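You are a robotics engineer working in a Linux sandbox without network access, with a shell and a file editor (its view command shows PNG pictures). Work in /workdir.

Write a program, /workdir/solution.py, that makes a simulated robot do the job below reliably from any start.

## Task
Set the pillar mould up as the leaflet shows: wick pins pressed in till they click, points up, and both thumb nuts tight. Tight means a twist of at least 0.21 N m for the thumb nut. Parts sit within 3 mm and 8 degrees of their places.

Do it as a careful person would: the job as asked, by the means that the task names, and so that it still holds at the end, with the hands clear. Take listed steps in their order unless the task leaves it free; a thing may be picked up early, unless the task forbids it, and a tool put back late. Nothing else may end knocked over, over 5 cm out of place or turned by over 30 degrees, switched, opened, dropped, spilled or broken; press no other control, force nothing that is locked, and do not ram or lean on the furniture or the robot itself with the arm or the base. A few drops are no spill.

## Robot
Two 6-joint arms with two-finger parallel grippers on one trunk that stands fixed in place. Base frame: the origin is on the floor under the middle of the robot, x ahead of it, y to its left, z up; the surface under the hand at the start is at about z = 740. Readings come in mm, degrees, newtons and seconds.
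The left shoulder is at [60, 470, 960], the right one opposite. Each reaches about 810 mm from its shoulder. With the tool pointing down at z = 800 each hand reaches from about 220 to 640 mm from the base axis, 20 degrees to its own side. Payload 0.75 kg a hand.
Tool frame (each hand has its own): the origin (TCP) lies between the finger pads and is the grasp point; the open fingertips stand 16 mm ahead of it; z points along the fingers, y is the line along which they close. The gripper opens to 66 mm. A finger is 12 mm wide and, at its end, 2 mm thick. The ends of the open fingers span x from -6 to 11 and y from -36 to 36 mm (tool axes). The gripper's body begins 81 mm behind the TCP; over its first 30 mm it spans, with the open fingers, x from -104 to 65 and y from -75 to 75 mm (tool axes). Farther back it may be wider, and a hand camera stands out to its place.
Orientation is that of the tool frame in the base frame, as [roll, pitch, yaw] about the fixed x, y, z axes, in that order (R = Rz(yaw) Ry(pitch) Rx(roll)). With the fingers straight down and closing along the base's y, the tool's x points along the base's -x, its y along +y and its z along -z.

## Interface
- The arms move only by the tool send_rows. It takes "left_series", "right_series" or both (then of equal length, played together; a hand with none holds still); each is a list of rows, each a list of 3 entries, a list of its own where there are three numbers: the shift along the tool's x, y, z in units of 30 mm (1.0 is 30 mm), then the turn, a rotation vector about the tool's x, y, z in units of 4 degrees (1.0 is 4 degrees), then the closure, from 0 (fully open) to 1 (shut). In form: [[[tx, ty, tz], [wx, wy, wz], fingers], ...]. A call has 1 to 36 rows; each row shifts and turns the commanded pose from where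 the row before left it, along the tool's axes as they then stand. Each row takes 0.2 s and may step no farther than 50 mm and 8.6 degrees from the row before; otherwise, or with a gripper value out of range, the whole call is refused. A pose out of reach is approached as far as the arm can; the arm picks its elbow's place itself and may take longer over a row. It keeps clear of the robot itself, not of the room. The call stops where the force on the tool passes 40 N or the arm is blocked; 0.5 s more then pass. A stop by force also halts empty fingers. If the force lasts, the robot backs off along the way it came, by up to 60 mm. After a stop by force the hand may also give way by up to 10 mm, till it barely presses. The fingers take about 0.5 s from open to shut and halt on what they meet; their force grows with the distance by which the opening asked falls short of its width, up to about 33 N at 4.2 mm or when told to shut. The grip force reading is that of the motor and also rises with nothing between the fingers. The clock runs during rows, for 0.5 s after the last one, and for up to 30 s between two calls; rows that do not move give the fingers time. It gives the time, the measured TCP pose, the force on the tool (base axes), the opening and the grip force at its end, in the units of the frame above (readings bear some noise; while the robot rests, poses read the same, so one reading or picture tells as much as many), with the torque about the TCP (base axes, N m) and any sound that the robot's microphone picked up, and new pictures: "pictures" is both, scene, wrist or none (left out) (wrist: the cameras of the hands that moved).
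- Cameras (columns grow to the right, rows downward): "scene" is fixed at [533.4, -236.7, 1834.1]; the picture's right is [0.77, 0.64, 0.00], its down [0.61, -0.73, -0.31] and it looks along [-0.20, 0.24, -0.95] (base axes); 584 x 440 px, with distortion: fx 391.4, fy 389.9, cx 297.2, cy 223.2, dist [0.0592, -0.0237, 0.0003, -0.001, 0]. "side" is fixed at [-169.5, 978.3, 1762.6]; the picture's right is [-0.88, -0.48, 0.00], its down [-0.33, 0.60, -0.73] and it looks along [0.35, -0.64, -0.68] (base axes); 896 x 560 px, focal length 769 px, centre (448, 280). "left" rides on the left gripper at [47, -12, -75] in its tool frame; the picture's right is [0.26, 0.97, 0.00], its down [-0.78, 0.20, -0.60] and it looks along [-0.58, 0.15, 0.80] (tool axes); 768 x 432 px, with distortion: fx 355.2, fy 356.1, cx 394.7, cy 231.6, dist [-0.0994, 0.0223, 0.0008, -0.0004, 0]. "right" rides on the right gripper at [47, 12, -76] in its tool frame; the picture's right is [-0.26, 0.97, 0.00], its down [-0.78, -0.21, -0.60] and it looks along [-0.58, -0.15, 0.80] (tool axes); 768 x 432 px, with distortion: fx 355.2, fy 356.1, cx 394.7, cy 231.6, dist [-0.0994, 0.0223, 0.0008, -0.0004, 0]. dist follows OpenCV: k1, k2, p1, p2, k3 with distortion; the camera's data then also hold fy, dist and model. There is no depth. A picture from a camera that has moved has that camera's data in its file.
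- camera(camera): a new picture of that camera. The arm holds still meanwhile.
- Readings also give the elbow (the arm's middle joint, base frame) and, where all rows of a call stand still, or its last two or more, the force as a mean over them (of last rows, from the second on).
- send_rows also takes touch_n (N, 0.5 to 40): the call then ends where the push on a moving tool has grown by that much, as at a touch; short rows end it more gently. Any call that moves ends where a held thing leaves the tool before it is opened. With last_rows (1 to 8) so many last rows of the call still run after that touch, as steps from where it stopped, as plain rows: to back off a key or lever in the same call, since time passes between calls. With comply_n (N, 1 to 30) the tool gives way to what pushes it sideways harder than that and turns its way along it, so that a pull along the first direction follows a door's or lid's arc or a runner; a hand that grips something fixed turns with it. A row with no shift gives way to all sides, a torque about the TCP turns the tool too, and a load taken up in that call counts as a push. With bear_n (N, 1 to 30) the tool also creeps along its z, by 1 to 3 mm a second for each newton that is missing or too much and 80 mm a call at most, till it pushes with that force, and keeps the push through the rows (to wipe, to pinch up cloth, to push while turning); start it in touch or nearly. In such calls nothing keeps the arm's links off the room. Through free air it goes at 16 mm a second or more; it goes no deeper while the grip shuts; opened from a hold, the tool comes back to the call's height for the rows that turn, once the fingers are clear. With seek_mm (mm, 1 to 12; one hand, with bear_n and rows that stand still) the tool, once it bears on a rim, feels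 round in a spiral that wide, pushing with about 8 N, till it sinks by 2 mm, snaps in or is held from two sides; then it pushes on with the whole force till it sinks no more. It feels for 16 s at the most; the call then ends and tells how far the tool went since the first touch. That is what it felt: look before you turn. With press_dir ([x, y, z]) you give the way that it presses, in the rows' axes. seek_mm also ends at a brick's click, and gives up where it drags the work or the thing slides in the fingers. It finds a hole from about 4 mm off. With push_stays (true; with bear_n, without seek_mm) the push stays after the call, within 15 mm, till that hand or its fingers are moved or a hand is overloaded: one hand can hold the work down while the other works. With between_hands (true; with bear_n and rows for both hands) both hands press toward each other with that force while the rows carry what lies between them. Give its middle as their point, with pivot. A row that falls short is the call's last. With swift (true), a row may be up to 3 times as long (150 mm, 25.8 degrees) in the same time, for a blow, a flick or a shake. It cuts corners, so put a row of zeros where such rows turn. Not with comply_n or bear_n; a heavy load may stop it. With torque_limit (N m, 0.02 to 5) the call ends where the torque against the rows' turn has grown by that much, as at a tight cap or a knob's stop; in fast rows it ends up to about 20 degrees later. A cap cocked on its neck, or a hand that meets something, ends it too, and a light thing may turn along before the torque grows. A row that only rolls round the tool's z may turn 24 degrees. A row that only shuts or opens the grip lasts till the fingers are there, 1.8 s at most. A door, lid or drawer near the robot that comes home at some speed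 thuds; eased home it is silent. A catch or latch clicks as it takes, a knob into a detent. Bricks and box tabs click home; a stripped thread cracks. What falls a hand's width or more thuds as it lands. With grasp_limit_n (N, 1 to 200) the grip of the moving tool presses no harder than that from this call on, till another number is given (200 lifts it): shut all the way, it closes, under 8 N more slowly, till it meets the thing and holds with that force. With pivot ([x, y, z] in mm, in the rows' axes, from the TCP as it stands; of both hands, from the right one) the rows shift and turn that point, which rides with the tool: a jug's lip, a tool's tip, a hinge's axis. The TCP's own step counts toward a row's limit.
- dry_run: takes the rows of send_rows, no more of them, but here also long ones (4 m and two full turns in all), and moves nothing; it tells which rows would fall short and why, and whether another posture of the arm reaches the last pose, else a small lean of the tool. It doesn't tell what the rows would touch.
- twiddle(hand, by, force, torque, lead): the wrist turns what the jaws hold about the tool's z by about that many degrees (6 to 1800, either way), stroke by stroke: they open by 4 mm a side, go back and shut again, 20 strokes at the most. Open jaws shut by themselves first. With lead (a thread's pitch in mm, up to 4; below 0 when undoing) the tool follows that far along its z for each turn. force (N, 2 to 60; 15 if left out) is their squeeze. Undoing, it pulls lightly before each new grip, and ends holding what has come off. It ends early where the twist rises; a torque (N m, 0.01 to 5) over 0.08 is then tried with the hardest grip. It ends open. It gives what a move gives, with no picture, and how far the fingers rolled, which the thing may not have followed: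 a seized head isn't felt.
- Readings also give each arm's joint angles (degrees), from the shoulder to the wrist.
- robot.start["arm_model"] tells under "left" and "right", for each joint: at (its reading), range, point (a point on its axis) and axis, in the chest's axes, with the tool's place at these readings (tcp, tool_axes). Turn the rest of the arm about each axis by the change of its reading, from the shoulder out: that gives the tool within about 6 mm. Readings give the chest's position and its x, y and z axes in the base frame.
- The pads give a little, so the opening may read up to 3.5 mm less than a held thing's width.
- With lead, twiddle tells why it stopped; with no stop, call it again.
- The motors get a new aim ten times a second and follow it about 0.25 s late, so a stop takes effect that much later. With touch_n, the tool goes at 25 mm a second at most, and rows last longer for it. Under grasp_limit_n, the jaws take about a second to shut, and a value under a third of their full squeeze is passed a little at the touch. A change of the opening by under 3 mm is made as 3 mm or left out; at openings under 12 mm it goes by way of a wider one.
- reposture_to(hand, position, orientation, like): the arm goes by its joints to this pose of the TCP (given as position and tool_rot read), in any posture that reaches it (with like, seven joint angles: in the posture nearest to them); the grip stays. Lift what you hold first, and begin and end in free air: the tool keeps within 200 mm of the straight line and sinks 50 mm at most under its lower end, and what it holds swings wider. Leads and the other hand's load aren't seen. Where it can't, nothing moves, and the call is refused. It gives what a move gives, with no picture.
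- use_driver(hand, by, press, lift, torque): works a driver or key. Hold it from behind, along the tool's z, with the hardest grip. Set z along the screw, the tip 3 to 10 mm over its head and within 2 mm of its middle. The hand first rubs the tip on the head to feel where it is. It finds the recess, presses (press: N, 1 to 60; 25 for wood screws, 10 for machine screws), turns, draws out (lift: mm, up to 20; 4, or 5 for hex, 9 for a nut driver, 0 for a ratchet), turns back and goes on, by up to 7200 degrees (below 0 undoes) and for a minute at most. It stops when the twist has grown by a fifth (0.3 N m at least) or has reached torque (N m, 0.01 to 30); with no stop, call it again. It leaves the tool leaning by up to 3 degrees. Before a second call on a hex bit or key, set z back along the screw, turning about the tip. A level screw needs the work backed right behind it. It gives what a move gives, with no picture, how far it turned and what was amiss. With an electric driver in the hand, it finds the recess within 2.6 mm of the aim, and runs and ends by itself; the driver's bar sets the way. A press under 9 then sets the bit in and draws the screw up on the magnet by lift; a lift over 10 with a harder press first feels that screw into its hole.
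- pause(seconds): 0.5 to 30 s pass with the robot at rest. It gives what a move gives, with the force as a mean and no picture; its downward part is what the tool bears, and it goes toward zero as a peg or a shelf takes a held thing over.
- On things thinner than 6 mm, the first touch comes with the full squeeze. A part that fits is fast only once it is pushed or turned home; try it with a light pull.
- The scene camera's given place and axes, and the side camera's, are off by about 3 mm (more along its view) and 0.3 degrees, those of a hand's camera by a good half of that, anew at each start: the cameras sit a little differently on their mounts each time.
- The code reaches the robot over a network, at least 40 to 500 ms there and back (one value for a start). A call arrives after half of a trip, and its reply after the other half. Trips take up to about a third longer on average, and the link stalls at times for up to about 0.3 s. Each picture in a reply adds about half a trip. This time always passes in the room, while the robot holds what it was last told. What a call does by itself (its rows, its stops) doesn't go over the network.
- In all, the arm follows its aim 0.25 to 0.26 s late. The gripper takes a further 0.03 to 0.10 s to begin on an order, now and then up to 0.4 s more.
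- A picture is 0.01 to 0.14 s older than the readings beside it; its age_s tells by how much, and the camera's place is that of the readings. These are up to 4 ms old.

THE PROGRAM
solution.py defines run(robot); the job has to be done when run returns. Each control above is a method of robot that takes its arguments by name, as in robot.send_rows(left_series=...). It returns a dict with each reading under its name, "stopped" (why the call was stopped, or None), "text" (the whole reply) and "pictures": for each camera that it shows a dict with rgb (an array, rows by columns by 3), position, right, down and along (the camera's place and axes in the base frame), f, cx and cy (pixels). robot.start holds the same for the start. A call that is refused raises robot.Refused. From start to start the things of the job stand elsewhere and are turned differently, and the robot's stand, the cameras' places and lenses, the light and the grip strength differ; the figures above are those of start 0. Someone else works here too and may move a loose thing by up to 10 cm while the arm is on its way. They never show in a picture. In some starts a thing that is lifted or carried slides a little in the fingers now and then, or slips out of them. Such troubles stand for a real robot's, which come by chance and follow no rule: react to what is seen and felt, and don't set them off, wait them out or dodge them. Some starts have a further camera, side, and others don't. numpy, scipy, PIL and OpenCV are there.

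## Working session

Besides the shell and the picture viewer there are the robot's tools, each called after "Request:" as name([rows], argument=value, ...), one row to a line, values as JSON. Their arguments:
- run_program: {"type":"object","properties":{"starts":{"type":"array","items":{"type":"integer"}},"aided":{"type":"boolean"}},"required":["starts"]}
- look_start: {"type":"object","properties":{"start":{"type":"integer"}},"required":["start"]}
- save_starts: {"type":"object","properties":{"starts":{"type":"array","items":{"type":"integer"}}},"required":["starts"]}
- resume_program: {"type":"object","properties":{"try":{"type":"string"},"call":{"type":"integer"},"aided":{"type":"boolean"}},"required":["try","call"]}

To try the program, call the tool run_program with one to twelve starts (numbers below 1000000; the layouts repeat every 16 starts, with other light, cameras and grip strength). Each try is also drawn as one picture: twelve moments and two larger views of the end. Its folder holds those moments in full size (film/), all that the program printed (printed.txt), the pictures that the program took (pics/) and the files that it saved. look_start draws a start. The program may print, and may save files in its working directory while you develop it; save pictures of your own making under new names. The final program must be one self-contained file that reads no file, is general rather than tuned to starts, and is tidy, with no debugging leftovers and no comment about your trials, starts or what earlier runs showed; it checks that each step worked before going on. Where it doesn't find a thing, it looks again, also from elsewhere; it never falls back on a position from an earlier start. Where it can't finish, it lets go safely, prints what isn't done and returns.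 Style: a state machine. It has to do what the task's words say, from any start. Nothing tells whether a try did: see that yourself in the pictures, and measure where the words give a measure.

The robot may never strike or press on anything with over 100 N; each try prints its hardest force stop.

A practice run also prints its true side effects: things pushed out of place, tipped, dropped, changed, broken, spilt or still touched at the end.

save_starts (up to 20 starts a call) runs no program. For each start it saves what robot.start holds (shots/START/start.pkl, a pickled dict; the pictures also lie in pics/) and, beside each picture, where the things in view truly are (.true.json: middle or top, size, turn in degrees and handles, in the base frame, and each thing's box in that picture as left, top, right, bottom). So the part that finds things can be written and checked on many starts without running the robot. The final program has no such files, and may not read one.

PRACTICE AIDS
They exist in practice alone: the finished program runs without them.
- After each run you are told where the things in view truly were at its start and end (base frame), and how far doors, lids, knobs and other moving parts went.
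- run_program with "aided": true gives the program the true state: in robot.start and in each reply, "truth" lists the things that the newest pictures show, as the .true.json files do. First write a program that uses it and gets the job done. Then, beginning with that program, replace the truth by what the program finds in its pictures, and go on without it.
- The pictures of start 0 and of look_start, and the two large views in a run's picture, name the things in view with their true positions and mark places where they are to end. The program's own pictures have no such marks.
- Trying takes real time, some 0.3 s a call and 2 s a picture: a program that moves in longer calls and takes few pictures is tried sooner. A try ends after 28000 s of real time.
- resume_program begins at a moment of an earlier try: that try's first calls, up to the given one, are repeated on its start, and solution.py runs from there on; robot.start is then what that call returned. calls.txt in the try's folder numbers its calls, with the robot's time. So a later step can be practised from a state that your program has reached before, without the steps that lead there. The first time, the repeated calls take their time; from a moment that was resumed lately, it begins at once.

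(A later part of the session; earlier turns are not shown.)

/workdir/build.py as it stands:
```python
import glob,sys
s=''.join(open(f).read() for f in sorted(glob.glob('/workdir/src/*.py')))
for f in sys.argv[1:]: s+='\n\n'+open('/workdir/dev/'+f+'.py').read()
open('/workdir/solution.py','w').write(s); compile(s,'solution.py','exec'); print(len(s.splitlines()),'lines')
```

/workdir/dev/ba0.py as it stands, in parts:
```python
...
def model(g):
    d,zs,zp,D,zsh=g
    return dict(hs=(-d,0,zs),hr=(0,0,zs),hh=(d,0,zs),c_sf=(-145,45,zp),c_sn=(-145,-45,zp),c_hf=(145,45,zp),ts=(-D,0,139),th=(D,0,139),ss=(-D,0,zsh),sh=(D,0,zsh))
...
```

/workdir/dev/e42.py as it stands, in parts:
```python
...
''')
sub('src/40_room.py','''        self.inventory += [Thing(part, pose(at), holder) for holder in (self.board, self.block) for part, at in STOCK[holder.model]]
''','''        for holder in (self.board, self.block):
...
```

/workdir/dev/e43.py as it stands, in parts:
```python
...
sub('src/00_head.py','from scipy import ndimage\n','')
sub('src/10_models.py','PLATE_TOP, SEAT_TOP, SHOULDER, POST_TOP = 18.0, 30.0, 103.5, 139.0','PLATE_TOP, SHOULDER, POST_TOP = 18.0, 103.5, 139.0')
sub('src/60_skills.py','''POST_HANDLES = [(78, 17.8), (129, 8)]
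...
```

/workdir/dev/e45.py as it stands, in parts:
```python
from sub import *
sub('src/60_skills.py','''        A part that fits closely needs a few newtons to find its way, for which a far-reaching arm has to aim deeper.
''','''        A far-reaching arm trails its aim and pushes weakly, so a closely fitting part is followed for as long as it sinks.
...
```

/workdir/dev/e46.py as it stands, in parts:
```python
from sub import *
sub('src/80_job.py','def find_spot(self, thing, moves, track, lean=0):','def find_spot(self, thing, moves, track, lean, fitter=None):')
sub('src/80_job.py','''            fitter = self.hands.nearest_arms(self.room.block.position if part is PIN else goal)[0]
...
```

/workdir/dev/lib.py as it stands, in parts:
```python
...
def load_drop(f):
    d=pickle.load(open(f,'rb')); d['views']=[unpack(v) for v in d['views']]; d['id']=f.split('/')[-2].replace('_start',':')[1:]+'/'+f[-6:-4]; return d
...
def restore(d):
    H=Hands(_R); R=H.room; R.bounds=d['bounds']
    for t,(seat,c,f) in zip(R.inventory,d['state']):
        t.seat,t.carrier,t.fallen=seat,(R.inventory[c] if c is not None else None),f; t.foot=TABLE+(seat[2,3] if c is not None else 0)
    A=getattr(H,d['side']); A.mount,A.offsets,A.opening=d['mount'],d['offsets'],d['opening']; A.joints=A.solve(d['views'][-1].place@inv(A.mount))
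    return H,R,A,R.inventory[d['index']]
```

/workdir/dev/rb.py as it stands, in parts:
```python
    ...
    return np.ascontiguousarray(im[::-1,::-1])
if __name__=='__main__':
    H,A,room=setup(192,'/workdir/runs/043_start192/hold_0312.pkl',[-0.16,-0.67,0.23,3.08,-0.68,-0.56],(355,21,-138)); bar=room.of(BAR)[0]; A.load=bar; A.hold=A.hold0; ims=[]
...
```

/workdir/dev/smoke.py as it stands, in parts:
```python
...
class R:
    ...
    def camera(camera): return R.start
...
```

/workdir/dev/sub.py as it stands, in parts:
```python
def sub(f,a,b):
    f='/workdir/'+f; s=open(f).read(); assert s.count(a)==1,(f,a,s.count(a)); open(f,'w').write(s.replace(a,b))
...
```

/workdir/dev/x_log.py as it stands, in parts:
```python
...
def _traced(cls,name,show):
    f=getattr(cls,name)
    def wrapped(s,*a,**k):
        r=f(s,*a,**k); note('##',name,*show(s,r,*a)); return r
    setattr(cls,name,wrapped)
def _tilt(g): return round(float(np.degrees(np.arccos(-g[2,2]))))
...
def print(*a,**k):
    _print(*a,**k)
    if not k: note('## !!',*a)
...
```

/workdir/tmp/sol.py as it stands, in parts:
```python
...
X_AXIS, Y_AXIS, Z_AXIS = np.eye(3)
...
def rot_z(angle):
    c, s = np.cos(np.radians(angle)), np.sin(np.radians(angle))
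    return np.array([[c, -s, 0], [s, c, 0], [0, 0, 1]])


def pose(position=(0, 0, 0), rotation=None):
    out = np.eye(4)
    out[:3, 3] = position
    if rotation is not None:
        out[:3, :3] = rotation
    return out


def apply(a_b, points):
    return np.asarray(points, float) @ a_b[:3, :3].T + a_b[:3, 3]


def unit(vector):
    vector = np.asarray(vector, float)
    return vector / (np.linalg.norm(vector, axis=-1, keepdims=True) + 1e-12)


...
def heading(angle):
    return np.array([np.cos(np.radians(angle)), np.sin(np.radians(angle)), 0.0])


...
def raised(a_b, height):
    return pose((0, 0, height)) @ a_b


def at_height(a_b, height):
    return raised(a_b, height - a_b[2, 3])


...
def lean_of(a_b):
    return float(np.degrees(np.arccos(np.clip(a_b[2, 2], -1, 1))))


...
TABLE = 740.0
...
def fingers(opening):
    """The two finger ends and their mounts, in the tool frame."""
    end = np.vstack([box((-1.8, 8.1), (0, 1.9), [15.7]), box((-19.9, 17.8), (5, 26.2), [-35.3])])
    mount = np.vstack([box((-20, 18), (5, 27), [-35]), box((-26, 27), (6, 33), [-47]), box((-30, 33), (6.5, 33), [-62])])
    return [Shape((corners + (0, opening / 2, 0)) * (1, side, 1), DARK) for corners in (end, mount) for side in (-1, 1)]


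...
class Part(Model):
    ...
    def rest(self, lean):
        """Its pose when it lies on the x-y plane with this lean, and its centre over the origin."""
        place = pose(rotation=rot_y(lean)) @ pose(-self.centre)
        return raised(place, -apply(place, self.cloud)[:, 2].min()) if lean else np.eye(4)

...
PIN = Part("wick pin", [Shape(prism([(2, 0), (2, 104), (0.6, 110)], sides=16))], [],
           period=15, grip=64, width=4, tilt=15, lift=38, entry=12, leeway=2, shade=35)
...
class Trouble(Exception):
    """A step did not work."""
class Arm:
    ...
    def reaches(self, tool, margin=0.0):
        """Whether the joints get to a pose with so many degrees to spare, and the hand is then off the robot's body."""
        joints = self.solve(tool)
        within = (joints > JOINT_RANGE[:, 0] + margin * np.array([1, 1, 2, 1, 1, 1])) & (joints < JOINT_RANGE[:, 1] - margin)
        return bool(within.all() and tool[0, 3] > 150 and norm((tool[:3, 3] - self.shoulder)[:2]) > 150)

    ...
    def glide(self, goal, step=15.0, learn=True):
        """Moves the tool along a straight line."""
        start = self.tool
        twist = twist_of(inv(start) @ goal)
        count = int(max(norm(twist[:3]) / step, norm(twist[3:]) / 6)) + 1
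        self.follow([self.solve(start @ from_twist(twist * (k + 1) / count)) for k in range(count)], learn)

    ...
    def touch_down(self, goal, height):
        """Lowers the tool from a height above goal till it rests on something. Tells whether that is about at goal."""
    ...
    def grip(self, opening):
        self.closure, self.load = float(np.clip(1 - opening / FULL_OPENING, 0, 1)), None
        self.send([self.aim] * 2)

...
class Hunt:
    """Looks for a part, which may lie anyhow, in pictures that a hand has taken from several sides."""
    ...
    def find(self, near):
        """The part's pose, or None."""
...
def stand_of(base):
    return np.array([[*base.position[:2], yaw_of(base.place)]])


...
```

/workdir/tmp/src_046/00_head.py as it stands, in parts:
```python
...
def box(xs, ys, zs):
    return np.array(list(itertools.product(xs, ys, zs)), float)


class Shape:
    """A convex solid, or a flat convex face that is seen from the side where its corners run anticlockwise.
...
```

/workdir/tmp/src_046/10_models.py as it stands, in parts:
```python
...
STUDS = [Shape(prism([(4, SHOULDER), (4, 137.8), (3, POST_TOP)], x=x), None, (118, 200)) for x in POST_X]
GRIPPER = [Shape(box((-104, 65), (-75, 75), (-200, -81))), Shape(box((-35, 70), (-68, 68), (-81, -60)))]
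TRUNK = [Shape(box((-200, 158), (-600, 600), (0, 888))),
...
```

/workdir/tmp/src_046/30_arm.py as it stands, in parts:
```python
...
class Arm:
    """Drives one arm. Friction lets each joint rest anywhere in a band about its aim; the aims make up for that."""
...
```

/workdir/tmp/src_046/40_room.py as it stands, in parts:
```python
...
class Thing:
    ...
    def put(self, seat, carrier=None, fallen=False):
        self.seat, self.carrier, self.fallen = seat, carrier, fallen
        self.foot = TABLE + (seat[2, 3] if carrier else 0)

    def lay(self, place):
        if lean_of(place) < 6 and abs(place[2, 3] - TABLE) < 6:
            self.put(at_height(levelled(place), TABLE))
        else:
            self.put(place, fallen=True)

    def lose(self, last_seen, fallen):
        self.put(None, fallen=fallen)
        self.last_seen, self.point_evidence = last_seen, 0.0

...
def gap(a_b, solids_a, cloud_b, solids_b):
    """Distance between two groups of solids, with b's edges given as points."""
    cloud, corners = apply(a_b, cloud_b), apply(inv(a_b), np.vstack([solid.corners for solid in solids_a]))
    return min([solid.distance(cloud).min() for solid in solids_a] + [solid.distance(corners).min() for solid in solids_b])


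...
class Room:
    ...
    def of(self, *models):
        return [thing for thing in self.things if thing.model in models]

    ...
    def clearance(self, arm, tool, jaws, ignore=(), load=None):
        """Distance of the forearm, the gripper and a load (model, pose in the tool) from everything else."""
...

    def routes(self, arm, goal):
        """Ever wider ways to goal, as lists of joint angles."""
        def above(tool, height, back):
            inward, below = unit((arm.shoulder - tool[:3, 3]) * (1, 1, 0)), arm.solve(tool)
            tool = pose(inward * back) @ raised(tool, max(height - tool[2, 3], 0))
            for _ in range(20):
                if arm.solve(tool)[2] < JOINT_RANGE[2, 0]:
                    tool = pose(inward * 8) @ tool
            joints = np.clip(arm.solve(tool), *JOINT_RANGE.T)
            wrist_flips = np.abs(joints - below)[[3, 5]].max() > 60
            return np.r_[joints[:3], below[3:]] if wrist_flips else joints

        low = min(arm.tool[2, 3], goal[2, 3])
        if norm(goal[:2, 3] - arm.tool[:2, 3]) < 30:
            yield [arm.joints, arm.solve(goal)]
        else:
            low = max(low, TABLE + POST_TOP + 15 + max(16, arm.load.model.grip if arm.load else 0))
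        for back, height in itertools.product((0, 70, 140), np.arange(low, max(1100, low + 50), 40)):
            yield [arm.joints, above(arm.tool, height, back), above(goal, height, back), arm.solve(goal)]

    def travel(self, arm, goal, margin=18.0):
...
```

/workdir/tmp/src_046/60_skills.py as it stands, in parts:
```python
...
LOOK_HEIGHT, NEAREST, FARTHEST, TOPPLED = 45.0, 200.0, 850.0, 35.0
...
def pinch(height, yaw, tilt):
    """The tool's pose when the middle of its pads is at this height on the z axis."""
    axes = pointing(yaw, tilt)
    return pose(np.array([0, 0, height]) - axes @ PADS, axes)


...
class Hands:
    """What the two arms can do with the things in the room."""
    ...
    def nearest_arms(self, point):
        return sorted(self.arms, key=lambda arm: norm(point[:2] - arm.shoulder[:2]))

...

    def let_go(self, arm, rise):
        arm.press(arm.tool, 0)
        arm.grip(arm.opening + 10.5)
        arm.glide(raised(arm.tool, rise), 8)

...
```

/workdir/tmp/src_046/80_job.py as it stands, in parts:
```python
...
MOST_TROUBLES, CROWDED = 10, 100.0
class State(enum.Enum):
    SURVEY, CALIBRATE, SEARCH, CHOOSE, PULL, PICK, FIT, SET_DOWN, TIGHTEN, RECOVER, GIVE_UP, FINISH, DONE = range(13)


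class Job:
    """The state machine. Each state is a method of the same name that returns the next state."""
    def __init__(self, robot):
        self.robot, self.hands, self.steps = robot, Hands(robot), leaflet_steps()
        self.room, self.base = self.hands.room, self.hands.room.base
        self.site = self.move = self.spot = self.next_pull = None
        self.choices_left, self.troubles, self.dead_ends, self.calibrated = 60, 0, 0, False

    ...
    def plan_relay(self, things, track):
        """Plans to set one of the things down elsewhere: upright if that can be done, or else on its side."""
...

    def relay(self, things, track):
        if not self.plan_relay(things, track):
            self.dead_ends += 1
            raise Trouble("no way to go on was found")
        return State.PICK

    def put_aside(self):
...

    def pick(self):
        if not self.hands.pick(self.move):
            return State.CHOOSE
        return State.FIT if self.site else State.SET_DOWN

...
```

```bash
cd /workdir/dev && cat > e48.py <<'E'
from sub import *
sub('src/40_room.py','''    def routes(self, arm, goal):
''','''    def slides(self, thing):
        """Level shifts that keep a thing on the table and off the others, the shortest and roomiest first."""
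        def space(shift):
            place, part = pose(shift + 4 * Z_AXIS) @ thing.place, thing.model
            return min(gap(inv(other.place) @ place, other.model.solids, part.cloud, part.solids)
                       for other in self.things if other is not thing)

        least = min(space(np.zeros(3)), 1) - 2
        for length in (40, 70, 100):
            for shift in sorted((length * heading(yaw) for yaw in range(0, 360, 15)), key=space, reverse=True):
                end = (thing.middle + shift)[:2]
                if (np.all((end > self.bounds[0] + 60) & (end < self.bounds[1] - 60))
                        and all(space(part) > least for part in np.linspace(0, shift, length // 8))):
                    yield shift

    def routes(self, arm, goal):
''')
sub('src/60_skills.py','''    def let_go(self, arm, rise):
''','''    def stroke(self, arm, thing, shift):
        """The clearest run of tool poses in which the shut fingers push a thing by a shift, or None."""
        part, jaws, options = thing.model, fingers(0), [(1, None)]
        floor = max(apply(thing.place, part.cloud)[:, 2].min(), TABLE)
        for tilt, yaw in itertools.product((0, 20, 40, 60), range(0, 360, 30)):
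            tool = pose(thing.middle) @ pinch(0, yaw, tilt)
            tool = raised(tool, floor - apply(tool, jaws[0].corners)[:, 2].min())
            while arm.reaches(tool) and gap(inv(tool) @ thing.place, jaws, part.cloud, part.solids) < 7:
                tool = pose(-4 * unit(shift)) @ tool
            tools = [pose(share * shift) @ tool for share in np.linspace(0, 1, 6)]
            checks = [raised(tool, rise) for rise in (5, LOOK_HEIGHT) for tool in tools]
            if all(arm.reaches(tool, 2) for tool in checks):
                options.append((min(self.room.clearance(arm, tool, jaws, [thing]) for tool in checks) - tilt / 40, tools))
        return max(options, key=lambda option: option[0])[1]

    def shove(self, arm, thing, tools):
        """Pushes a thing slowly along what it lies on. It may tumble, so it has to be found afresh."""
        arm.grip(0)
        self.travel(arm, raised(tools[0], LOOK_HEIGHT))
        if not arm.touch_down(tools[0], 25):
            raise Trouble("the fingers did not get behind the %s" % thing.model.name)
        arm.glide(raised(arm.tool, 1.5), learn=False)
        arm.glide(at_height(tools[-1], arm.tool[2, 3] + 1), 3, False)
        arm.glide(raised(arm.tool, LOOK_HEIGHT), 8)
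        thing.lose(thing.middle + (tools[-1] - tools[0])[:3, 3], fallen=True)

    def let_go(self, arm, rise):
''')
sub('src/80_job.py','PULL, PICK, FIT, SET_DOWN, TIGHTEN, RECOVER, GIVE_UP, FINISH, DONE = range(13)','PULL, SHOVE, PICK, FIT, SET_DOWN, TIGHTEN, RECOVER, GIVE_UP, FINISH, DONE = range(14)')
sub('src/80_job.py','self.next_pull = None','self.next_pull = self.next_shove = None')
sub('src/80_job.py','''    def relay(self, things, track):
        if not self.plan_relay(things, track):
            self.dead_ends += 1
            raise Trouble("no way to go on was found")
        return State.PICK
''','''    def plan_shove(self, thing, track):
        """Plans to push a fallen thing to where it can be taken."""
        arm, place = self.hands.nearest_arms(thing.middle)[0], thing.place
        for shift in self.room.slides(thing):
            tools = self.hands.stroke(arm, thing, shift)
            thing.place = pose(shift - 18 * unit(shift)) @ place
            helps = tools and self.plan_relay([thing], track)
            thing.place = place
            if helps:
                self.next_shove = arm, thing, tools
                return True
        return False

    def relay(self, things, track):
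        if self.plan_relay(things, track):
            return State.PICK
        if self.troubles < MOST_TROUBLES and any(self.plan_shove(thing, track) for thing in self.room.things if thing.fallen):
            return State.SHOVE
        self.dead_ends += 1
        raise Trouble("no way to go on was found")
''')
sub('src/80_job.py','''    def pick(self):
''','''    def shove(self):
        self.troubles += 1
        self.hands.shove(*self.next_shove)
        return State.SEARCH

    def pick(self):
''')
E
python3 e48.py; cat x_setup.py x_truth.py x_aided.py | head -80; cat > sh1.py <<'E'
from lib import *
import sol
def job(H):
    J=Job(_R); J.hands=H; J.room=H.room; J.base=H.room.base; return J
def test(H,T):
    J=job(H); tr=stand_of(J.base); T.last_seen=T.middle
    t0=time.time(); r=J.plan_relay([T],tr); print('relay',r,'%.1fs'%(time.time()-t0))
    if r: return
    t0=time.time(); r=J.plan_shove(T,tr); print('shove',r,'%.1fs'%(time.time()-t0))
    if r: a,_,tl=J.next_shove; print(a.side,T.middle,T.place[:3,2],tl[0][:3,3],tl[-1][:3,3],tl[0][:3,2])
if __name__=='__main__':
    d=load_drop('../runs/045_start209/hunt_0490.pkl'); H,R,A,T=restore(d); T.lay(Hunt(R,A,d['views'],T).find(d['near'])); print(apply(inv(R.board.place),T.middle),lean_of(T.place)); test(H,T)
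    H=Hands(_R); R=H.room; R.bounds=d['bounds']; P=lambda x,y,a:pose((x,y,TABLE),rot_z(a))
    R.base.put(P(418,203,-56)); R.block.put(P(567,293,-96)); R.board.put(P(459,-251,-98)); R.leaflet.put(P(740,0,-90))
    for t,x in zip(R.of(PIN),(-72,0,72)): t.put(pose((x,0,18)),R.base)
    R.inventory[4].put(pose((-72,0,18)),R.base); R.inventory[6].put(pose((72,0,18)),R.base); T=R.inventory[5]
    for yaw in (84,-96): T.lay(P(516,319,yaw)@T.model.rest(90)); test(H,T)
E
python3 sh1.py
```

```text
M={'mould base':BASE,'parts board':BOARD,'pin block':BLOCK,'leaflet':LEAFLET}
M.update({k+' mould tube':v for k,v in TUBES.items()})
def fill(room,lay):
    for n,x,y,z,a in lay:
        if n in M: next(t for t in room.inventory if t.model is M[n]).put(pose((x,y,z),rot_z(a)))
    c=np.vstack([apply(t.place,t.model.solids[0].corners)[:,:2] for t in room.things]); room.bounds=np.array([c.min(0),c.max(0)])
def setup(robot):
    H=Hands(Spy(robot)); seen=[t for t in robot.start['truth']]
    lay=max(LAYOUTS.values(),key=lambda L:sum((t['name'],t['centre'][0],t['centre'][1]) in [l[:3] for l in L] for t in seen))
    fill(H.room,lay)
    for A in H.arms: H.park(A)
    return H,H.room.of
import pickle
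np.set_printoptions(suppress=True,linewidth=200,precision=2)
def true_place(t): return pose((t['centre'][0],t['centre'][1],t['foot_top_z'][0]),rot_z(t['yaw']))
def room_from_truth(truth):
    room=Room()
    M={'mould base':BASE,'bridge bar':BAR,'washer':WASHER,'wick pin':PIN,'thumb nut':NUT,'parts board':BOARD,'pin block':BLOCK,'leaflet':LEAFLET}
    M.update({k+' mould tube':v for k,v in TUBES.items()})
    for t in truth: room.things.append(Thing(t['name'],M[t['name']],true_place(t)))
    if not any(t.model is LEAFLET for t in room.things): room.things.append(Thing('leaflet',LEAFLET,pose((775,room.things[0].position[1],740),rot_z(-100))))
    return room
def park_pose(arm):
    az=-55*arm.mirror
    return pose(arm.shoulder+270*heading(az)+(0,0,90),pointing(az))
def _survey(self):
    seen=self.robot.start['truth']
    lay=max(LAYOUTS.values(),key=lambda L:sum((t['name'],t['centre'][0],t['centre'][1]) in [l[:3] for l in L] for t in seen))
    fill(self.room,lay); self.base=self.room.of(BASE)[0]
    for A in self.hands.arms: self.hands.park(A)
    for c in self.robot.start['pictures']:
        if c in('scene','side'): pickle.dump(self.robot.camera(camera=c)['pictures'][c],open(c+'.pkl','wb'))
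    return State.CALIBRATE
Job.survey=_survey
[72.39 14.24 23.02] 89.36702792204647Traceback (most recent call last):
  File "/workdir/dev/sh1.py", line 12, in <module>
    d=load_drop('../runs/045_start209/hunt_0490.pkl'); H,R,A,T=restore(d); T.lay(Hunt(R,A,d['views'],T).find(d['near'])); print(apply(inv(R.board.place),T.middle),lean_of(T.place)); test(H,T)
                                                                                                                                                                                      ~~~~^^^^^
  File "/workdir/dev/sh1.py", line 6, in test
    J=job(H); tr=stand_of(J.base); T.last_seen=T.middle
  File "/workdir/dev/sh1.py", line 4, in job
    J=Job(_R); J.hands=H; J.room=H.room; J.base=H.room.base; return J
          ^^
NameError: name '_R' is not defined. Did you mean: 'R'?
```

```bash
cd /workdir/dev && sed -i 's/^import sol$/import sol; from lib import _R/' sh1.py && python3 sh1.py
```

```text
[72.39 14.24 23.02] 89.36702792204647
relay False 0.4s
shove True 12.5s
right [ 516.93 -455.55  760.59] [1.   0.01 0.01] [ 487.02 -465.56  761.61] [ 525.66 -455.21  761.61] [ 0.  0. -1.]
relay False 0.9s
shove True 16.7s
left [516.   319.   764.45] [0.1  0.99 0.  ] [516.  245.  755.7] [516.  315.  755.7] [ 0.  0. -1.]
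relay False 0.8s
shove True 24.6s
left [516.   319.   764.45] [-0.1  -0.99  0.  ] [516.  245.  755.7] [516.  345.  755.7] [ 0.  0. -1.]
```

```bash
cd /workdir && cat >> dev/x_log.py <<'E'
_traced(Hands,'shove',lambda s,r,arm,thing,tools:(arm.side,thing.model.name,tools[0][:3,3].round(),tools[-1][:3,3].round(),'tilt',_tilt(tools[0])))
E
python3 build.py x_log
```

```text
2308 lines
```

Request:
run_program(starts=[216,217], aided=true)

```text
start 216: the program ran to its end; ended at 1248 s after 688 calls; force stops 1, the hardest at 40 N; side effects: none; picture: runs/047_start216/film.png
truly, at the start (base frame, mm): mould base middle [532.0, 41.0, 809.0], turned -55.0 degrees; square mould tube middle [361.0, 484.0, 782.0], turned 159.0 degrees; round mould tube middle [408.0, 392.0, 782.0], turned -71.0 degrees; hexagonal mould tube middle [417.0, 274.0, 782.0], turned 11.0 degrees; bridge bar middle [504.0, -257.0, 771.0], turned -98.0 degrees; washer middle [431.0, -166.0, 764.0], turned -98.0 degrees; washer middle [423.0, -219.0, 764.0], turned -98.0 degrees; wick pin middle [571.0, 342.0, 803.0], turned -95.0 degrees; wick pin middle [566.0, 292.0, 803.0], turned -95.0 degrees; wick pin middle [561.0, 242.0, 803.0], turned -95.0 degrees; thumb nut middle [416.0, -273.0, 770.0], turned -98.0 degrees; thumb nut middle [409.0, -326.0, 770.0], turned -98.0 degrees; pin block middle [567.0, 293.0, 757.0], turned -96.0 degrees; parts board middle [459.0, -251.0, 753.0], turned -98.0 degrees
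truly, at the end (base frame, mm): mould base middle [343.0, -153.0, 809.0], turned -96.0 degrees; square mould tube middle [350.0, -81.0, 800.0], turned 84.0 degrees; round mould tube middle [343.0, -153.0, 800.0], turned -131.0 degrees; hexagonal mould tube middle [336.0, -224.0, 800.0], turned -36.0 degrees; bridge bar middle [343.0, -153.0, 848.0], turned -96.0 degrees; washer middle [355.0, -31.0, 855.0], turned -125.0 degrees; washer middle [331.0, -274.0, 855.0], turned -51.0 degrees; wick pin middle [336.0, -225.0, 813.0], turned -176.0 degrees; wick pin middle [343.0, -153.0, 813.0], turned -107.0 degrees; wick pin middle [350.0, -81.0, 813.0], turned 64.0 degrees; thumb nut middle [355.0, -32.0, 865.0], turned -58.0 degrees; thumb nut middle [331.0, -274.0, 865.0], turned -57.0 degrees; parts board middle [459.0, -251.0, 753.0], turned -98.0 degrees
pick: the right arm was stopped
The mould is set up.

start 217: the program ran to its end; ended at 1476 s after 682 calls; force stops 0; side effects: none; picture: runs/047_start217/film.png
truly, at the start (base frame, mm): mould base middle [300.0, 229.0, 809.0], turned -92.0 degrees; square mould tube middle [505.0, 158.0, 782.0], turned 72.0 degrees; round mould tube middle [540.0, 518.0, 782.0], turned -49.0 degrees; hexagonal mould tube middle [322.0, 13.0, 782.0], turned -37.0 degrees; bridge bar middle [415.0, -283.0, 771.0], turned -113.0 degrees; washer middle [368.0, -176.0, 764.0], turned -113.0 degrees; washer middle [347.0, -226.0, 764.0], turned -113.0 degrees; wick pin middle [397.0, 274.0, 803.0], turned -82.0 degrees; wick pin middle [404.0, 224.0, 803.0], turned -82.0 degrees; wick pin middle [411.0, 175.0, 803.0], turned -82.0 degrees; thumb nut middle [326.0, -275.0, 770.0], turned -113.0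 degrees; thumb nut middle [305.0, -325.0, 770.0], turned -113.0 degrees; pin block middle [406.0, 225.0, 757.0], turned -82.0 degrees; parts board middle [374.0, -266.0, 753.0], turned -113.0 degrees
truly, at the end (base frame, mm): mould base middle [298.0, 49.0, 809.0], turned -88.0 degrees; square mould tube middle [296.0, 121.0, 800.0], turned 2.0 degrees; round mould tube middle [298.0, 49.0, 800.0], turned -38.0 degrees; hexagonal mould tube middle [300.0, -24.0, 800.0], turned -28.0 degrees; bridge bar middle [297.0, 48.0, 848.0], turned -88.0 degrees; washer middle [300.0, -73.0, 855.0], turned -114.0 degrees; washer middle [294.0, 171.0, 855.0], turned -134.0 degrees; wick pin middle [300.0, -23.0, 813.0], turned -131.0 degrees; wick pin middle [298.0, 49.0, 814.0], turned -85.0 degrees; wick pin middle [296.0, 121.0, 813.0], turned 73.0 degrees; thumb nut middle [301.0, -73.0, 865.0], turned -126.0 degrees; thumb nut middle [295.0, 171.0, 865.0], turned -147.0 degrees; parts board middle [374.0, -266.0, 753.0], turned -113.0 degrees; pin block middle [405.0, 224.0, 757.0], turned -82.0 degrees
fit: the round tube slipped out
pull: the right arm was stopped
The mould is set up.
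```

```bash
cd /workdir && grep -n -B22 -A12 'was stopped' runs/047_start216/log.txt | cut -c1-260; echo; grep -n -B16 -A6 'was stopped' runs/047_start217/log.txt | cut -c1-330; grep '##' runs/047_start217/log.txt | grep -A14 slipped | cut -c1-200
```

```text
660-448 glide<sink<fit r t763 [ 333.  -273.9  870.6] F [1. 0. 6.] T 0.01 w 21.0 31 
661-449 camera right look<sink<fit
662-449    hold washer 1.00 42 slid [ 0.1  0.  -0.1] [-0.  -0.5  0. ]
663-449 ## sink True [ -0.03   0.11 -23.66]
664-450 press<let_go<fit r t765 [ 333.  -274.2  870.3] F [ 2.  1. -1.] T -0.03 w 21.0 31 
665-451 grip<let_go<fit r t766 [ 333.1 -274.2  870.4] F [ 3.  2. -1.] T 0.01 w 32.0 0 
666-452 glide<let_go<fit r t768 [ 333.5 -274.3  907.3] F [ 2.  0. -9.] T -0.04 w 32.0 0 
667-452 ## fit True
668-452 ## choose PICK right thumb nut tilt 0 -122.0
669-453 grip<pick<pick r t770 [ 333.7 -274.2  908.5] F [ 4.  3. -4.] T -0.03 w 66.0 0 
670-454 travel<travel<pick r t773 [ 417.9 -269.3  879. ] F [1. 2. 6.] T 0.01 w 66.0 0 
671-455 travel<travel<pick r t774 [ 417.5 -270.3  820.4] F [2. 1. 6.] T -0.04 w 66.0 0 
672-456 camera right look<pick<pick
673-456    fit thumb nut 0.95 108 d [-0.  -0.1 -0.6 -0.  -0.  -0.3]
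674-457 glide<pick<pick r t776 [ 416.4 -271.8  804.8] F [1. 2. 6.] T 0.05 w 51.0 0 
675-458 camera right look<sight<pick
676-458    fit thumb nut 0.96 122 d [-0.1 -0.1 -0.6 -0.  -0.  -0.2]
677-459 glide<pick<pick r t778 [ 416.7 -270.8  784.2] F [ 4.  0. 16.] T 0.12 w 51.0 0 
678-460 nudge<settle<pick r t779 [ 417.6 -270.4  784.4] F [-4. -4. 23.] T 0.18 w 51.0 0 
679-461 nudge<settle<pick r t781 [ 417.9 -270.   784.4] F [-6. -5. 30.] T 0.23 w 51.0 0 
680-462 nudge<settle<pick r t782 [ 418.2 -269.8  784.3] F [-6. -6. 36.] T 0.24 w 51.0 0 
681-463 nudge<settle<pick r t783 [ 417.7 -269.4  784.4] F [0. 1. 3.] T 0.04 w 51.0 0 stopped in row 3 (right hand): the force on the tool passed its limit at 40 N (the readings are from after the stop); the commanded pose is now the measured one
682:463 ## !! pick: the right arm was stopped
683-464 press<back_off<recover r t785 [ 418.4 -269.9  784.6] F [-5. -2. 19.] T 0.11 w 51.0 0 
684-465 grip<back_off<recover r t786 [ 418.4 -269.8  784.6] F [-4. -1. 18.] T 0.09 w 51.0 0 
685-466 glide<back_off<recover r t789 [ 419.4 -272.   836.3] F [-0.  0. -8.] T 0.01 w 51.0 0 
686-467 travel<travel<inspect r t792 [ 363.  -288.2  965.6] F [11.  5.  1.] T -0.04 w 51.0 0 
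687-468 travel<travel<inspect r t794 [ 304.2 -304.6  989.6] F [10.  6.  3.] T -0.02 w 51.0 0 
688-469 camera right look<inspect<look_again
689-469    fit parts board 0.80 88 d [-1.1 -1.2 -0.5 -0.   0.   0.1]
690-469    fit parts board 0.96 104 d [-0.7  0.9 -1.5 -0.3  0.   0.2]
691-470 travel<travel<inspect r t796 [ 297.  -314.7  962.3] F [8. 8. 3.] T 0.01 w 51.0 0 
692-471 camera right look<inspect<look_again
693-471    fit thumb nut 0.96 43 d [-0.7  0.6 -0.6 -0.  -0.   0.2]
694-471 ## search [[283.0, -402.0], [885.0, 548.0]] [('leafl', 783, 26, -89), ('base', 344, -154, -95), ('parts', 463, -251, -97), ('pin b', 564, 291, 83)]

475-315 travel<travel<pull r t649 [301.6  80.9 908.9] F [1. 4. 4.] T -0.07 w 66.1 0 
476-316 camera right look<sight<pull
477-316    fit base 0.85 175 d [ 0.1 -1.1  1.7  0.1  0.   0.8]
478-316    fit base 0.88 183 d [ 3.5 -3.   5.5  0.2  0.1  0.5]
479-316    fit base 0.86 178 d [-0.9  0.5 -2.2  0.1  0.   0.8]
480-317 grip<pull<<genexpr> r t651 [301.2  81.6 908.1] F [-1. -6.  0.] T 0.04 w 26.0 0 
481-318 nudge<settle<pull r t653 [303.1  80.5 907.8] F [-10. -29.  -4.] T 0.04 w 26.0 0 
482-319 glide<pull<<genexpr> r t655 [303.   81.8 874. ] F [2. 5. 5.] T -0.05 w 26.0 0 
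483-320 grip<pull<<genexpr> r t657 [302.8  81.9 873.5] F [ -6. -19.   2.] T 0.09 w 7.3 28 
484-321 pull<<genexpr><pull r t658 [302.5  81.9 873.3] F [10. 29. -0.] T -0.06 w 7.3 27 
485-322 pull<<genexpr><pull r t660 [302.7  82.  873.5] F [-11. -28.  -6.] T 0.08 w 7.3 27 
486-323 pull<<genexpr><pull r t662 [298.3  53.3 873.4] F [ 8. 32. -5.] T -0.11 w 7.3 27 
487-324 pull<<genexpr><pull r t665 [300.6  13.5 874.2] F [ 9. 29. -7.] T -0.1 w 7.3 28 
488-325 pull<<genexpr><pull r t667 [300.9 -23.  875.2] F [ 8. 26. -8.] T -0.11 w 7.3 28 
489-326 pull<<genexpr><pull r t669 [301.8 -58.9 876.8] F [ 7. 23. -9.] T -0.12 w 7.3 28 
490-327 pull<<genexpr><pull r t672 [306.5 -95.2 884.6] F [-0. -2. -1.] T 0.05 w 0.0 22 stopped in row 6 (right hand): the held thing left the tool; the commanded pose is now the measured one
491:327 ## !! pull: the right arm was stopped
492-328 press<back_off<recover r t673 [306.3 -95.2 884.6] F [ 4.  7. -1.] T -0.03 w 0.0 21 
493-329 grip<back_off<recover r t676 [306.4 -95.6 884.7] F [-1. -2. -1.] T 0.03 w 19.9 0 
494-330 glide<back_off<recover r t679 [305.2 -96.3 945.1] F [-0. -1. -8.] T 0.09 w 19.9 0 
495-331 travel<park<travel r t684 [ 287.5 -431.7 1050.4] F [11.  2.  4.] T 0.04 w 19.9 0 
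496-332 travel<park<travel r t686 [ 228.5 -477.9 1059.9] F [10.  1.  5.] T -0.03 w 19.9 0 
497-333 travel<travel<inspect l t691 [231.1 232.7 989.4] F [1. 1. 6.] T 0.0 w 66.1 0 
190 ## !! fit: the round tube slipped out
213 ## hunt round tube [559. 438. 764.] lean 90 [([561.0, 438.0, 765.0], 11.0, 90)]
213 ## search [[243.0, -548.0], [853.0, 550.0]] [('leafl', 738, 81, -85), ('base', 298, 228, -92), ('parts', 381, -259, -112), ('pin b', 403, 224, 97), ('round', 567, 396, 9), ('hexag', 320, 12, 22)]
213 ## choose PICK left round tube tilt 45 (array([560., 440., 740.]), 0, 77)
239 ## set_down
239 ## choose PICK left round tube tilt 0 0.0
262 ## probe round tube tilt 1 [ 3.32 -0.09 -5.82]
264 ## sink True [  0.25  -0.51 -11.44]
267 ## fit True
267 ## choose PICK left hexagonal tube tilt 0 72.0
287 ## probe hexagonal tube tilt 0 [ 0.54  0.35 -4.75]
289 ## sink True [  0.37   0.34 -11.53]
292 ## fit True
292 ## choose PULL [122.  15.  15.]
310 ## pull True [299.38 208.74 740.17] -91.1 [([301.0, 209.0, 809.0], -91.0, 0)]
```

```bash
cd /workdir && cat > dev/x_peek.py <<'E'
def run(robot):
    np.set_printoptions(suppress=True,precision=2)
    s=robot.start; A=Arm.__new__(Arm); A.side='right'
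    T=pose(s['right_position'],Rotation.from_euler('xyz',s['right_tool_rot'],degrees=True).as_matrix())
    print(s['right_position'],s['right_tool_rot'],'F',T[:3,:3].T@s['right_wrist_force'],'T',T[:3,:3].T@s['right_wrist_torque'])
    for c in ('scene','side','right'):
        try: robot.camera(camera=c)
        except robot.Refused: pass
E
python3 build.py x_peek; sed -n 455,464p runs/047_start216/calls.txt; grep calibrate runs/047_start216/log.txt | grep '##'
```

```text
2230 lines
455 774.2 s send_rows
456 774.4 s camera
457 775.9 s send_rows
458 776.1 s camera
459 778.1 s send_rows
460 779.3 s send_rows
461 780.6 s send_rows
462 781.9 s send_rows
463 783.3 s send_rows
464 784.6 s send_rows
19 ## calibrate left True [-0.87  0.02  0.01  3.01 -0.13  0.06]
35 ## calibrate right True [ 0.05  0.11  0.23 -0.62 -0.88 -2.26]
```

Request:
resume_program(try="047_start216", call=462)

```text
start 216: the program ran to its end; ended at 783 s after 3 calls; force stops 0; side effects: mould washer is still touched; picture: runs/048_start216/film.png
truly, at the start (base frame, mm): mould base middle [532.0, 41.0, 809.0], turned -55.0 degrees; square mould tube middle [361.0, 484.0, 782.0], turned 159.0 degrees; round mould tube middle [408.0, 392.0, 782.0], turned -71.0 degrees; hexagonal mould tube middle [417.0, 274.0, 782.0], turned 11.0 degrees; bridge bar middle [504.0, -257.0, 771.0], turned -98.0 degrees; washer middle [431.0, -166.0, 764.0], turned -98.0 degrees; washer middle [423.0, -219.0, 764.0], turned -98.0 degrees; wick pin middle [571.0, 342.0, 803.0], turned -95.0 degrees; wick pin middle [566.0, 292.0, 803.0], turned -95.0 degrees; wick pin middle [561.0, 242.0, 803.0], turned -95.0 degrees; thumb nut middle [416.0, -273.0, 770.0], turned -98.0 degrees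; thumb nut middle [409.0, -326.0, 770.0], turned -98.0 degrees; pin block middle [567.0, 293.0, 757.0], turned -96.0 degrees; parts board middle [459.0, -251.0, 753.0], turned -98.0 degrees
truly, at the end (base frame, mm): mould base middle [344.0, -153.0, 809.0], turned -96.0 degrees; square mould tube middle [351.0, -81.0, 800.0], turned 84.0 degrees; round mould tube middle [344.0, -152.0, 800.0], turned -131.0 degrees; hexagonal mould tube middle [336.0, -224.0, 800.0], turned -36.0 degrees; bridge bar middle [344.0, -153.0, 849.0], turned -96.0 degrees; washer middle [357.0, -31.0, 856.0], turned -125.0 degrees; washer middle [332.0, -274.0, 856.0], turned -51.0 degrees; wick pin middle [336.0, -224.0, 813.0], turned -176.0 degrees; wick pin middle [344.0, -153.0, 813.0], turned -107.0 degrees; wick pin middle [351.0, -81.0, 813.0], turned 64.0 degrees; thumb nut middle [416.0, -273.0, 770.0], turned -98.0 degrees; thumb nut middle [409.0, -326.0, 770.0], turned -98.0 degrees; parts board middle [459.0, -251.0, 753.0], turned -98.0 degrees
[418.2, -269.8, 784.4] [-180.0, 0.5, -100.5] F [  4.87   6.06 -36.34] T [-2.5   0.47 -0.25]
```

```bash
cd /workdir/dev && tail -8 mock.py; (time python3 mock.py 0 1 2 3 4 5 6 7 > ../tmp/mock_a1.txt) 2>&1 | grep real & python3 mock.py 8 9 10 11 12 13 14 15 > ../tmp/mock_a2.txt; wait; cat ../tmp/mock_a1.txt ../tmp/mock_a2.txt | cut -c1-250
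```

```text
    if r is State.PULL: out.append('P%d/%d/%d'%s.next_pull)
    if r is State.PICK: out.append(s.move.arm.side[0].upper()+s.move.thing.model.name.replace('wick ','').replace('bridge ','').replace('thumb ','')[:3]+'%d'%round(np.degrees(np.arccos(-s.move.take[2,2])))+('' if s.site else '>%d,%d'%tuple(s.spot[:2,3])))
    if r is State.TIGHTEN: out.append('T')
    return r
Job.choose=choose; sol.print=lambda *a:out.append('\n   !!'+' '.join(a)[:90] if 'is set up' not in a[0] else 'OK')
if __name__=='__main__':
  for n in map(int,sys.argv[1:]):
    N=n%16; rng=np.random.default_rng(n); out=[]; t0=time.time(); J=Job(R); J.run(); print(n,'%ds'%(time.time()-t0),*out,np.r_[J.base.position[:2],yaw_of(J.base.place)].round(),flush=True)
real	7m13.210s
0 31s v5 v5 Lpin0 Lpin0 mv Lpin0 Lsqu0 Lrou0 mv Lhex0 P122/-90/210 P-122/-75/210 P-122/0/90 Rbar0 Rwas0 Rwas25 Rnut0 Rnut25 T T OK [281.   5.  82.]
1 65s v5 v5 Lsqu0>420,420 P122/90/165 P122/15/120 Lpin5 Lpin10 Lpin10 Lsqu0 Lrou0 Rhex0>540,-200 P-122/-15/105 P-122/-15/240 Rhex0 P-122/-30/60 Rbar0 Rwas0 Rwas0 Rnut0 Rnut0 T T OK [ 420. -222.   77.]
2 34s v5 v5 P122/-60/15 P-122/-15/75 mv Lsqu0>380,360 mv P-122/0/45 Lpin0 Lpin0 mv Lpin0 Lsqu0 Lrou0 Lhex0 P122/-30/180 Rbar0 Rwas0 Rwas20 Rnut0 Rnut20 T T OK [364. -36. -90.]
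3 70s v5 v5 P-122/-30/45 P122/105/150 Lpin0 Lpin0 Lpin0 Lsqu0 Lrou0 Lhex0 P122/90/90 P-122/60/60 P-122/30/105 P122/75/75 P-122/-60/75 Rbar0 Rwas0 Rwas30 Rnut0 Rnut30 T T OK [335.  16.  94.]
4 59s v5 v5 P122/-45/90 P-122/-120/120 Lpin0 Lpin0 mv Lpin0 Lrou0 Lhex0 Lsqu40>580,300 mv Lsqu5 P-122/-45/105 P122/30/45 P-122/0/75 P-122/-15/90 Rbar0 Rwas0 Rwas30 Rnut0 Rnut30 T T OK [392. -12.  86.]
5 41s v5 v5 Lrou0>580,440 P122/-90/45 P122/-90/225 P-122/-90/165 P122/0/105 Lpin0 Lpin0 Lpin0 Lrou0 Lhex0 Lsqu40>600,440 Lsqu0 P-122/0/30 P-122/105/120 P-122/-60/165 P122/105/30 P-122/15/30 Rbar0 Rwas0 Rwas30 Rnut0 Rnut30 T T OK [400. -26.  82.]
6 56s v5 v5 Lsqu0>480,400 Lrou10>600,400 P-122/30/120 P-122/-15/225 Lpin0 Lpin0 Lpin5 Lsqu0 Lrou0 P122/30/120 P122/-15/240 Rhex0 P122/-75/105 P122/15/60 Rbar0 Rwas0 Rwas0 Rnut0 Rnut0 T T OK [ 443. -250. -102.]
7 72s v5 v5 Lsqu0>480,120 P122/-60/45 P-122/-75/150 mv P122/-90/90 P-122/-45/45 P122/-75/45 P-122/60/30 P122/-45/30 P-122/-45/15 P-122/-15/45 P122/-15/30 P-122/0/30 P122/-60/30 P-122/75/30 P-122/0/60 Lpin0 Lpin0 Lpin5 Lsqu0 Lrou0 Lhex15 P122/45/150 R
8 88s v5 v5 Lhex0>500,460 P-122/0/195 Lpin0 Lpin0 Lpin0 mv Lsqu0 Lrou0 Lhex0 P122/-75/165 P-122/30/60 P-122/-45/30 P-122/15/45 P122/-75/60 P-122/-105/60 P122/30/105 P122/0/75 Rbar0 Rwas0 Rwas30 Rnut0 Rnut30 T T OK [356.   5. -99.]
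9 10s v4 v4 mv Lpin0 Lpin0 Lpin0 Lrou0 Lhex0 P122/15/195 Lsqu5 Rbar0 Rwas0 Rwas30 Rnut0 Rnut30 T T OK [315.  36. -83.]
10 46s v5 v5 P-122/30/90 P122/-90/120 Lpin0 Lpin0 Lpin0 Lsqu0 Lrou0 Rhex0>500,-140 P122/60/165 Rhex0 P-122/105/135 Rbar0 Rwas0 Rwas25 Rnut0 Rnut25 T T OK [362. -13. -82.]
11 24s v5 v5 P-122/30/195 Lpin0 Lpin5 Lpin10 Lsqu0 Lrou0 mv Lhex0 P122/30/210 P-122/120/180 Rbar0 Rwas0 Rwas0 Rnut0 Rnut0 T T OK [378. -81. -46.]
12 90s v5 v5 Lrou0>420,400 Lhex0>480,480 mv P122/-75/240 P-122/-105/180 P122/45/45 P122/-30/45 P122/15/15 P-122/0/30 P122/75/15 P-122/-45/45 mv P122/-15/30 P122/45/15 mv P122/15/45 Lpin0 mv Lpin0 Lpin0 Lsqu0 mv Lrou0 mv Lhex0 P-122/15/240 P-122/-60/3
13 31s v5 v5 P122/-75/90 P-122/-105/195 Lpin0 mv Lpin0 Lpin0 Lrou0 Lhex0 Lsqu30>600,480 Lsqu0 P-122/30/30 P-122/60/150 P122/120/120 Rbar0 Rwas0 Rwas25 Rnut0 Rnut25 T T OK [371. -27.  91.]
14 23s v5 v4 P122/-15/60 P122/0/195 Lpin0 Lpin0 Lpin0 Lhex0 Lsqu5 mv P-122/15/180 mv P122/15/120 Lrou15 P-122/0/150 Rbar0 Rwas0 Rwas0 Rnut0 Rnut0 T T OK [ 314. -125.   92.]
15 12s v5 v5 P-122/-15/30 Lpin0 mv Lpin0 Lpin0 Lsqu0 Lhex5 Lrou20>600,360 Lrou0 P122/-30/240 Rbar0 Rwas0 Rwas0 Rnut0 Rnut0 T T OK [ 311. -112.  -87.]
```

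```bash
cd /workdir/dev && grep -n GRIPPER ../src/*.py && cat > e49.py <<'E'
from sub import *
sub('src/10_models.py','GRIPPER = [Shape(box((-104, 65), (-75, 75), (-200, -81))), Shape(box((-35, 70), (-68, 68), (-81, -60)))]','GRIPPER = [Shape(box((-108, 69), (-80, 80), (-200, -74))), Shape(box((-35, 70), (-68, 68), (-74, -60)))]')
E
python3 e49.py; python3 mock.py 0 1 2 3 4 5 6 7 > ../tmp/mock_b1.txt & python3 mock.py 8 9 10 11 12 13 14 15 > ../tmp/mock_b2.txt; wait; cat ../tmp/mock_a?.txt | cut -d' ' -f1,3- > ../tmp/ma; cat ../tmp/mock_b?.txt | cut -d' ' -f1,3- > ../tmp/mb; grep -c OK ../tmp/ma ../tmp/mb; grep -c '!!' ../tmp/ma ../tmp/mb; diff ../tmp/ma ../tmp/mb | sed 's/P-*122\/[-0-9]*\/[0-9]*/P/g'
```

```text
../src/10_models.py:37:GRIPPER = [Shape(box((-104, 65), (-75, 75), (-200, -81))), Shape(box((-35, 70), (-68, 68), (-81, -60)))]
../src/30_arm.py:88:        return ([apply(self.tool, solid.corners) for solid in fingers(self.opening) + GRIPPER]
../src/40_room.py:98:        groups = [(tool, jaws + GRIPPER, 260.0)]
../tmp/ma:16
../tmp/mb:16
../tmp/ma:0
../tmp/mb:0
```

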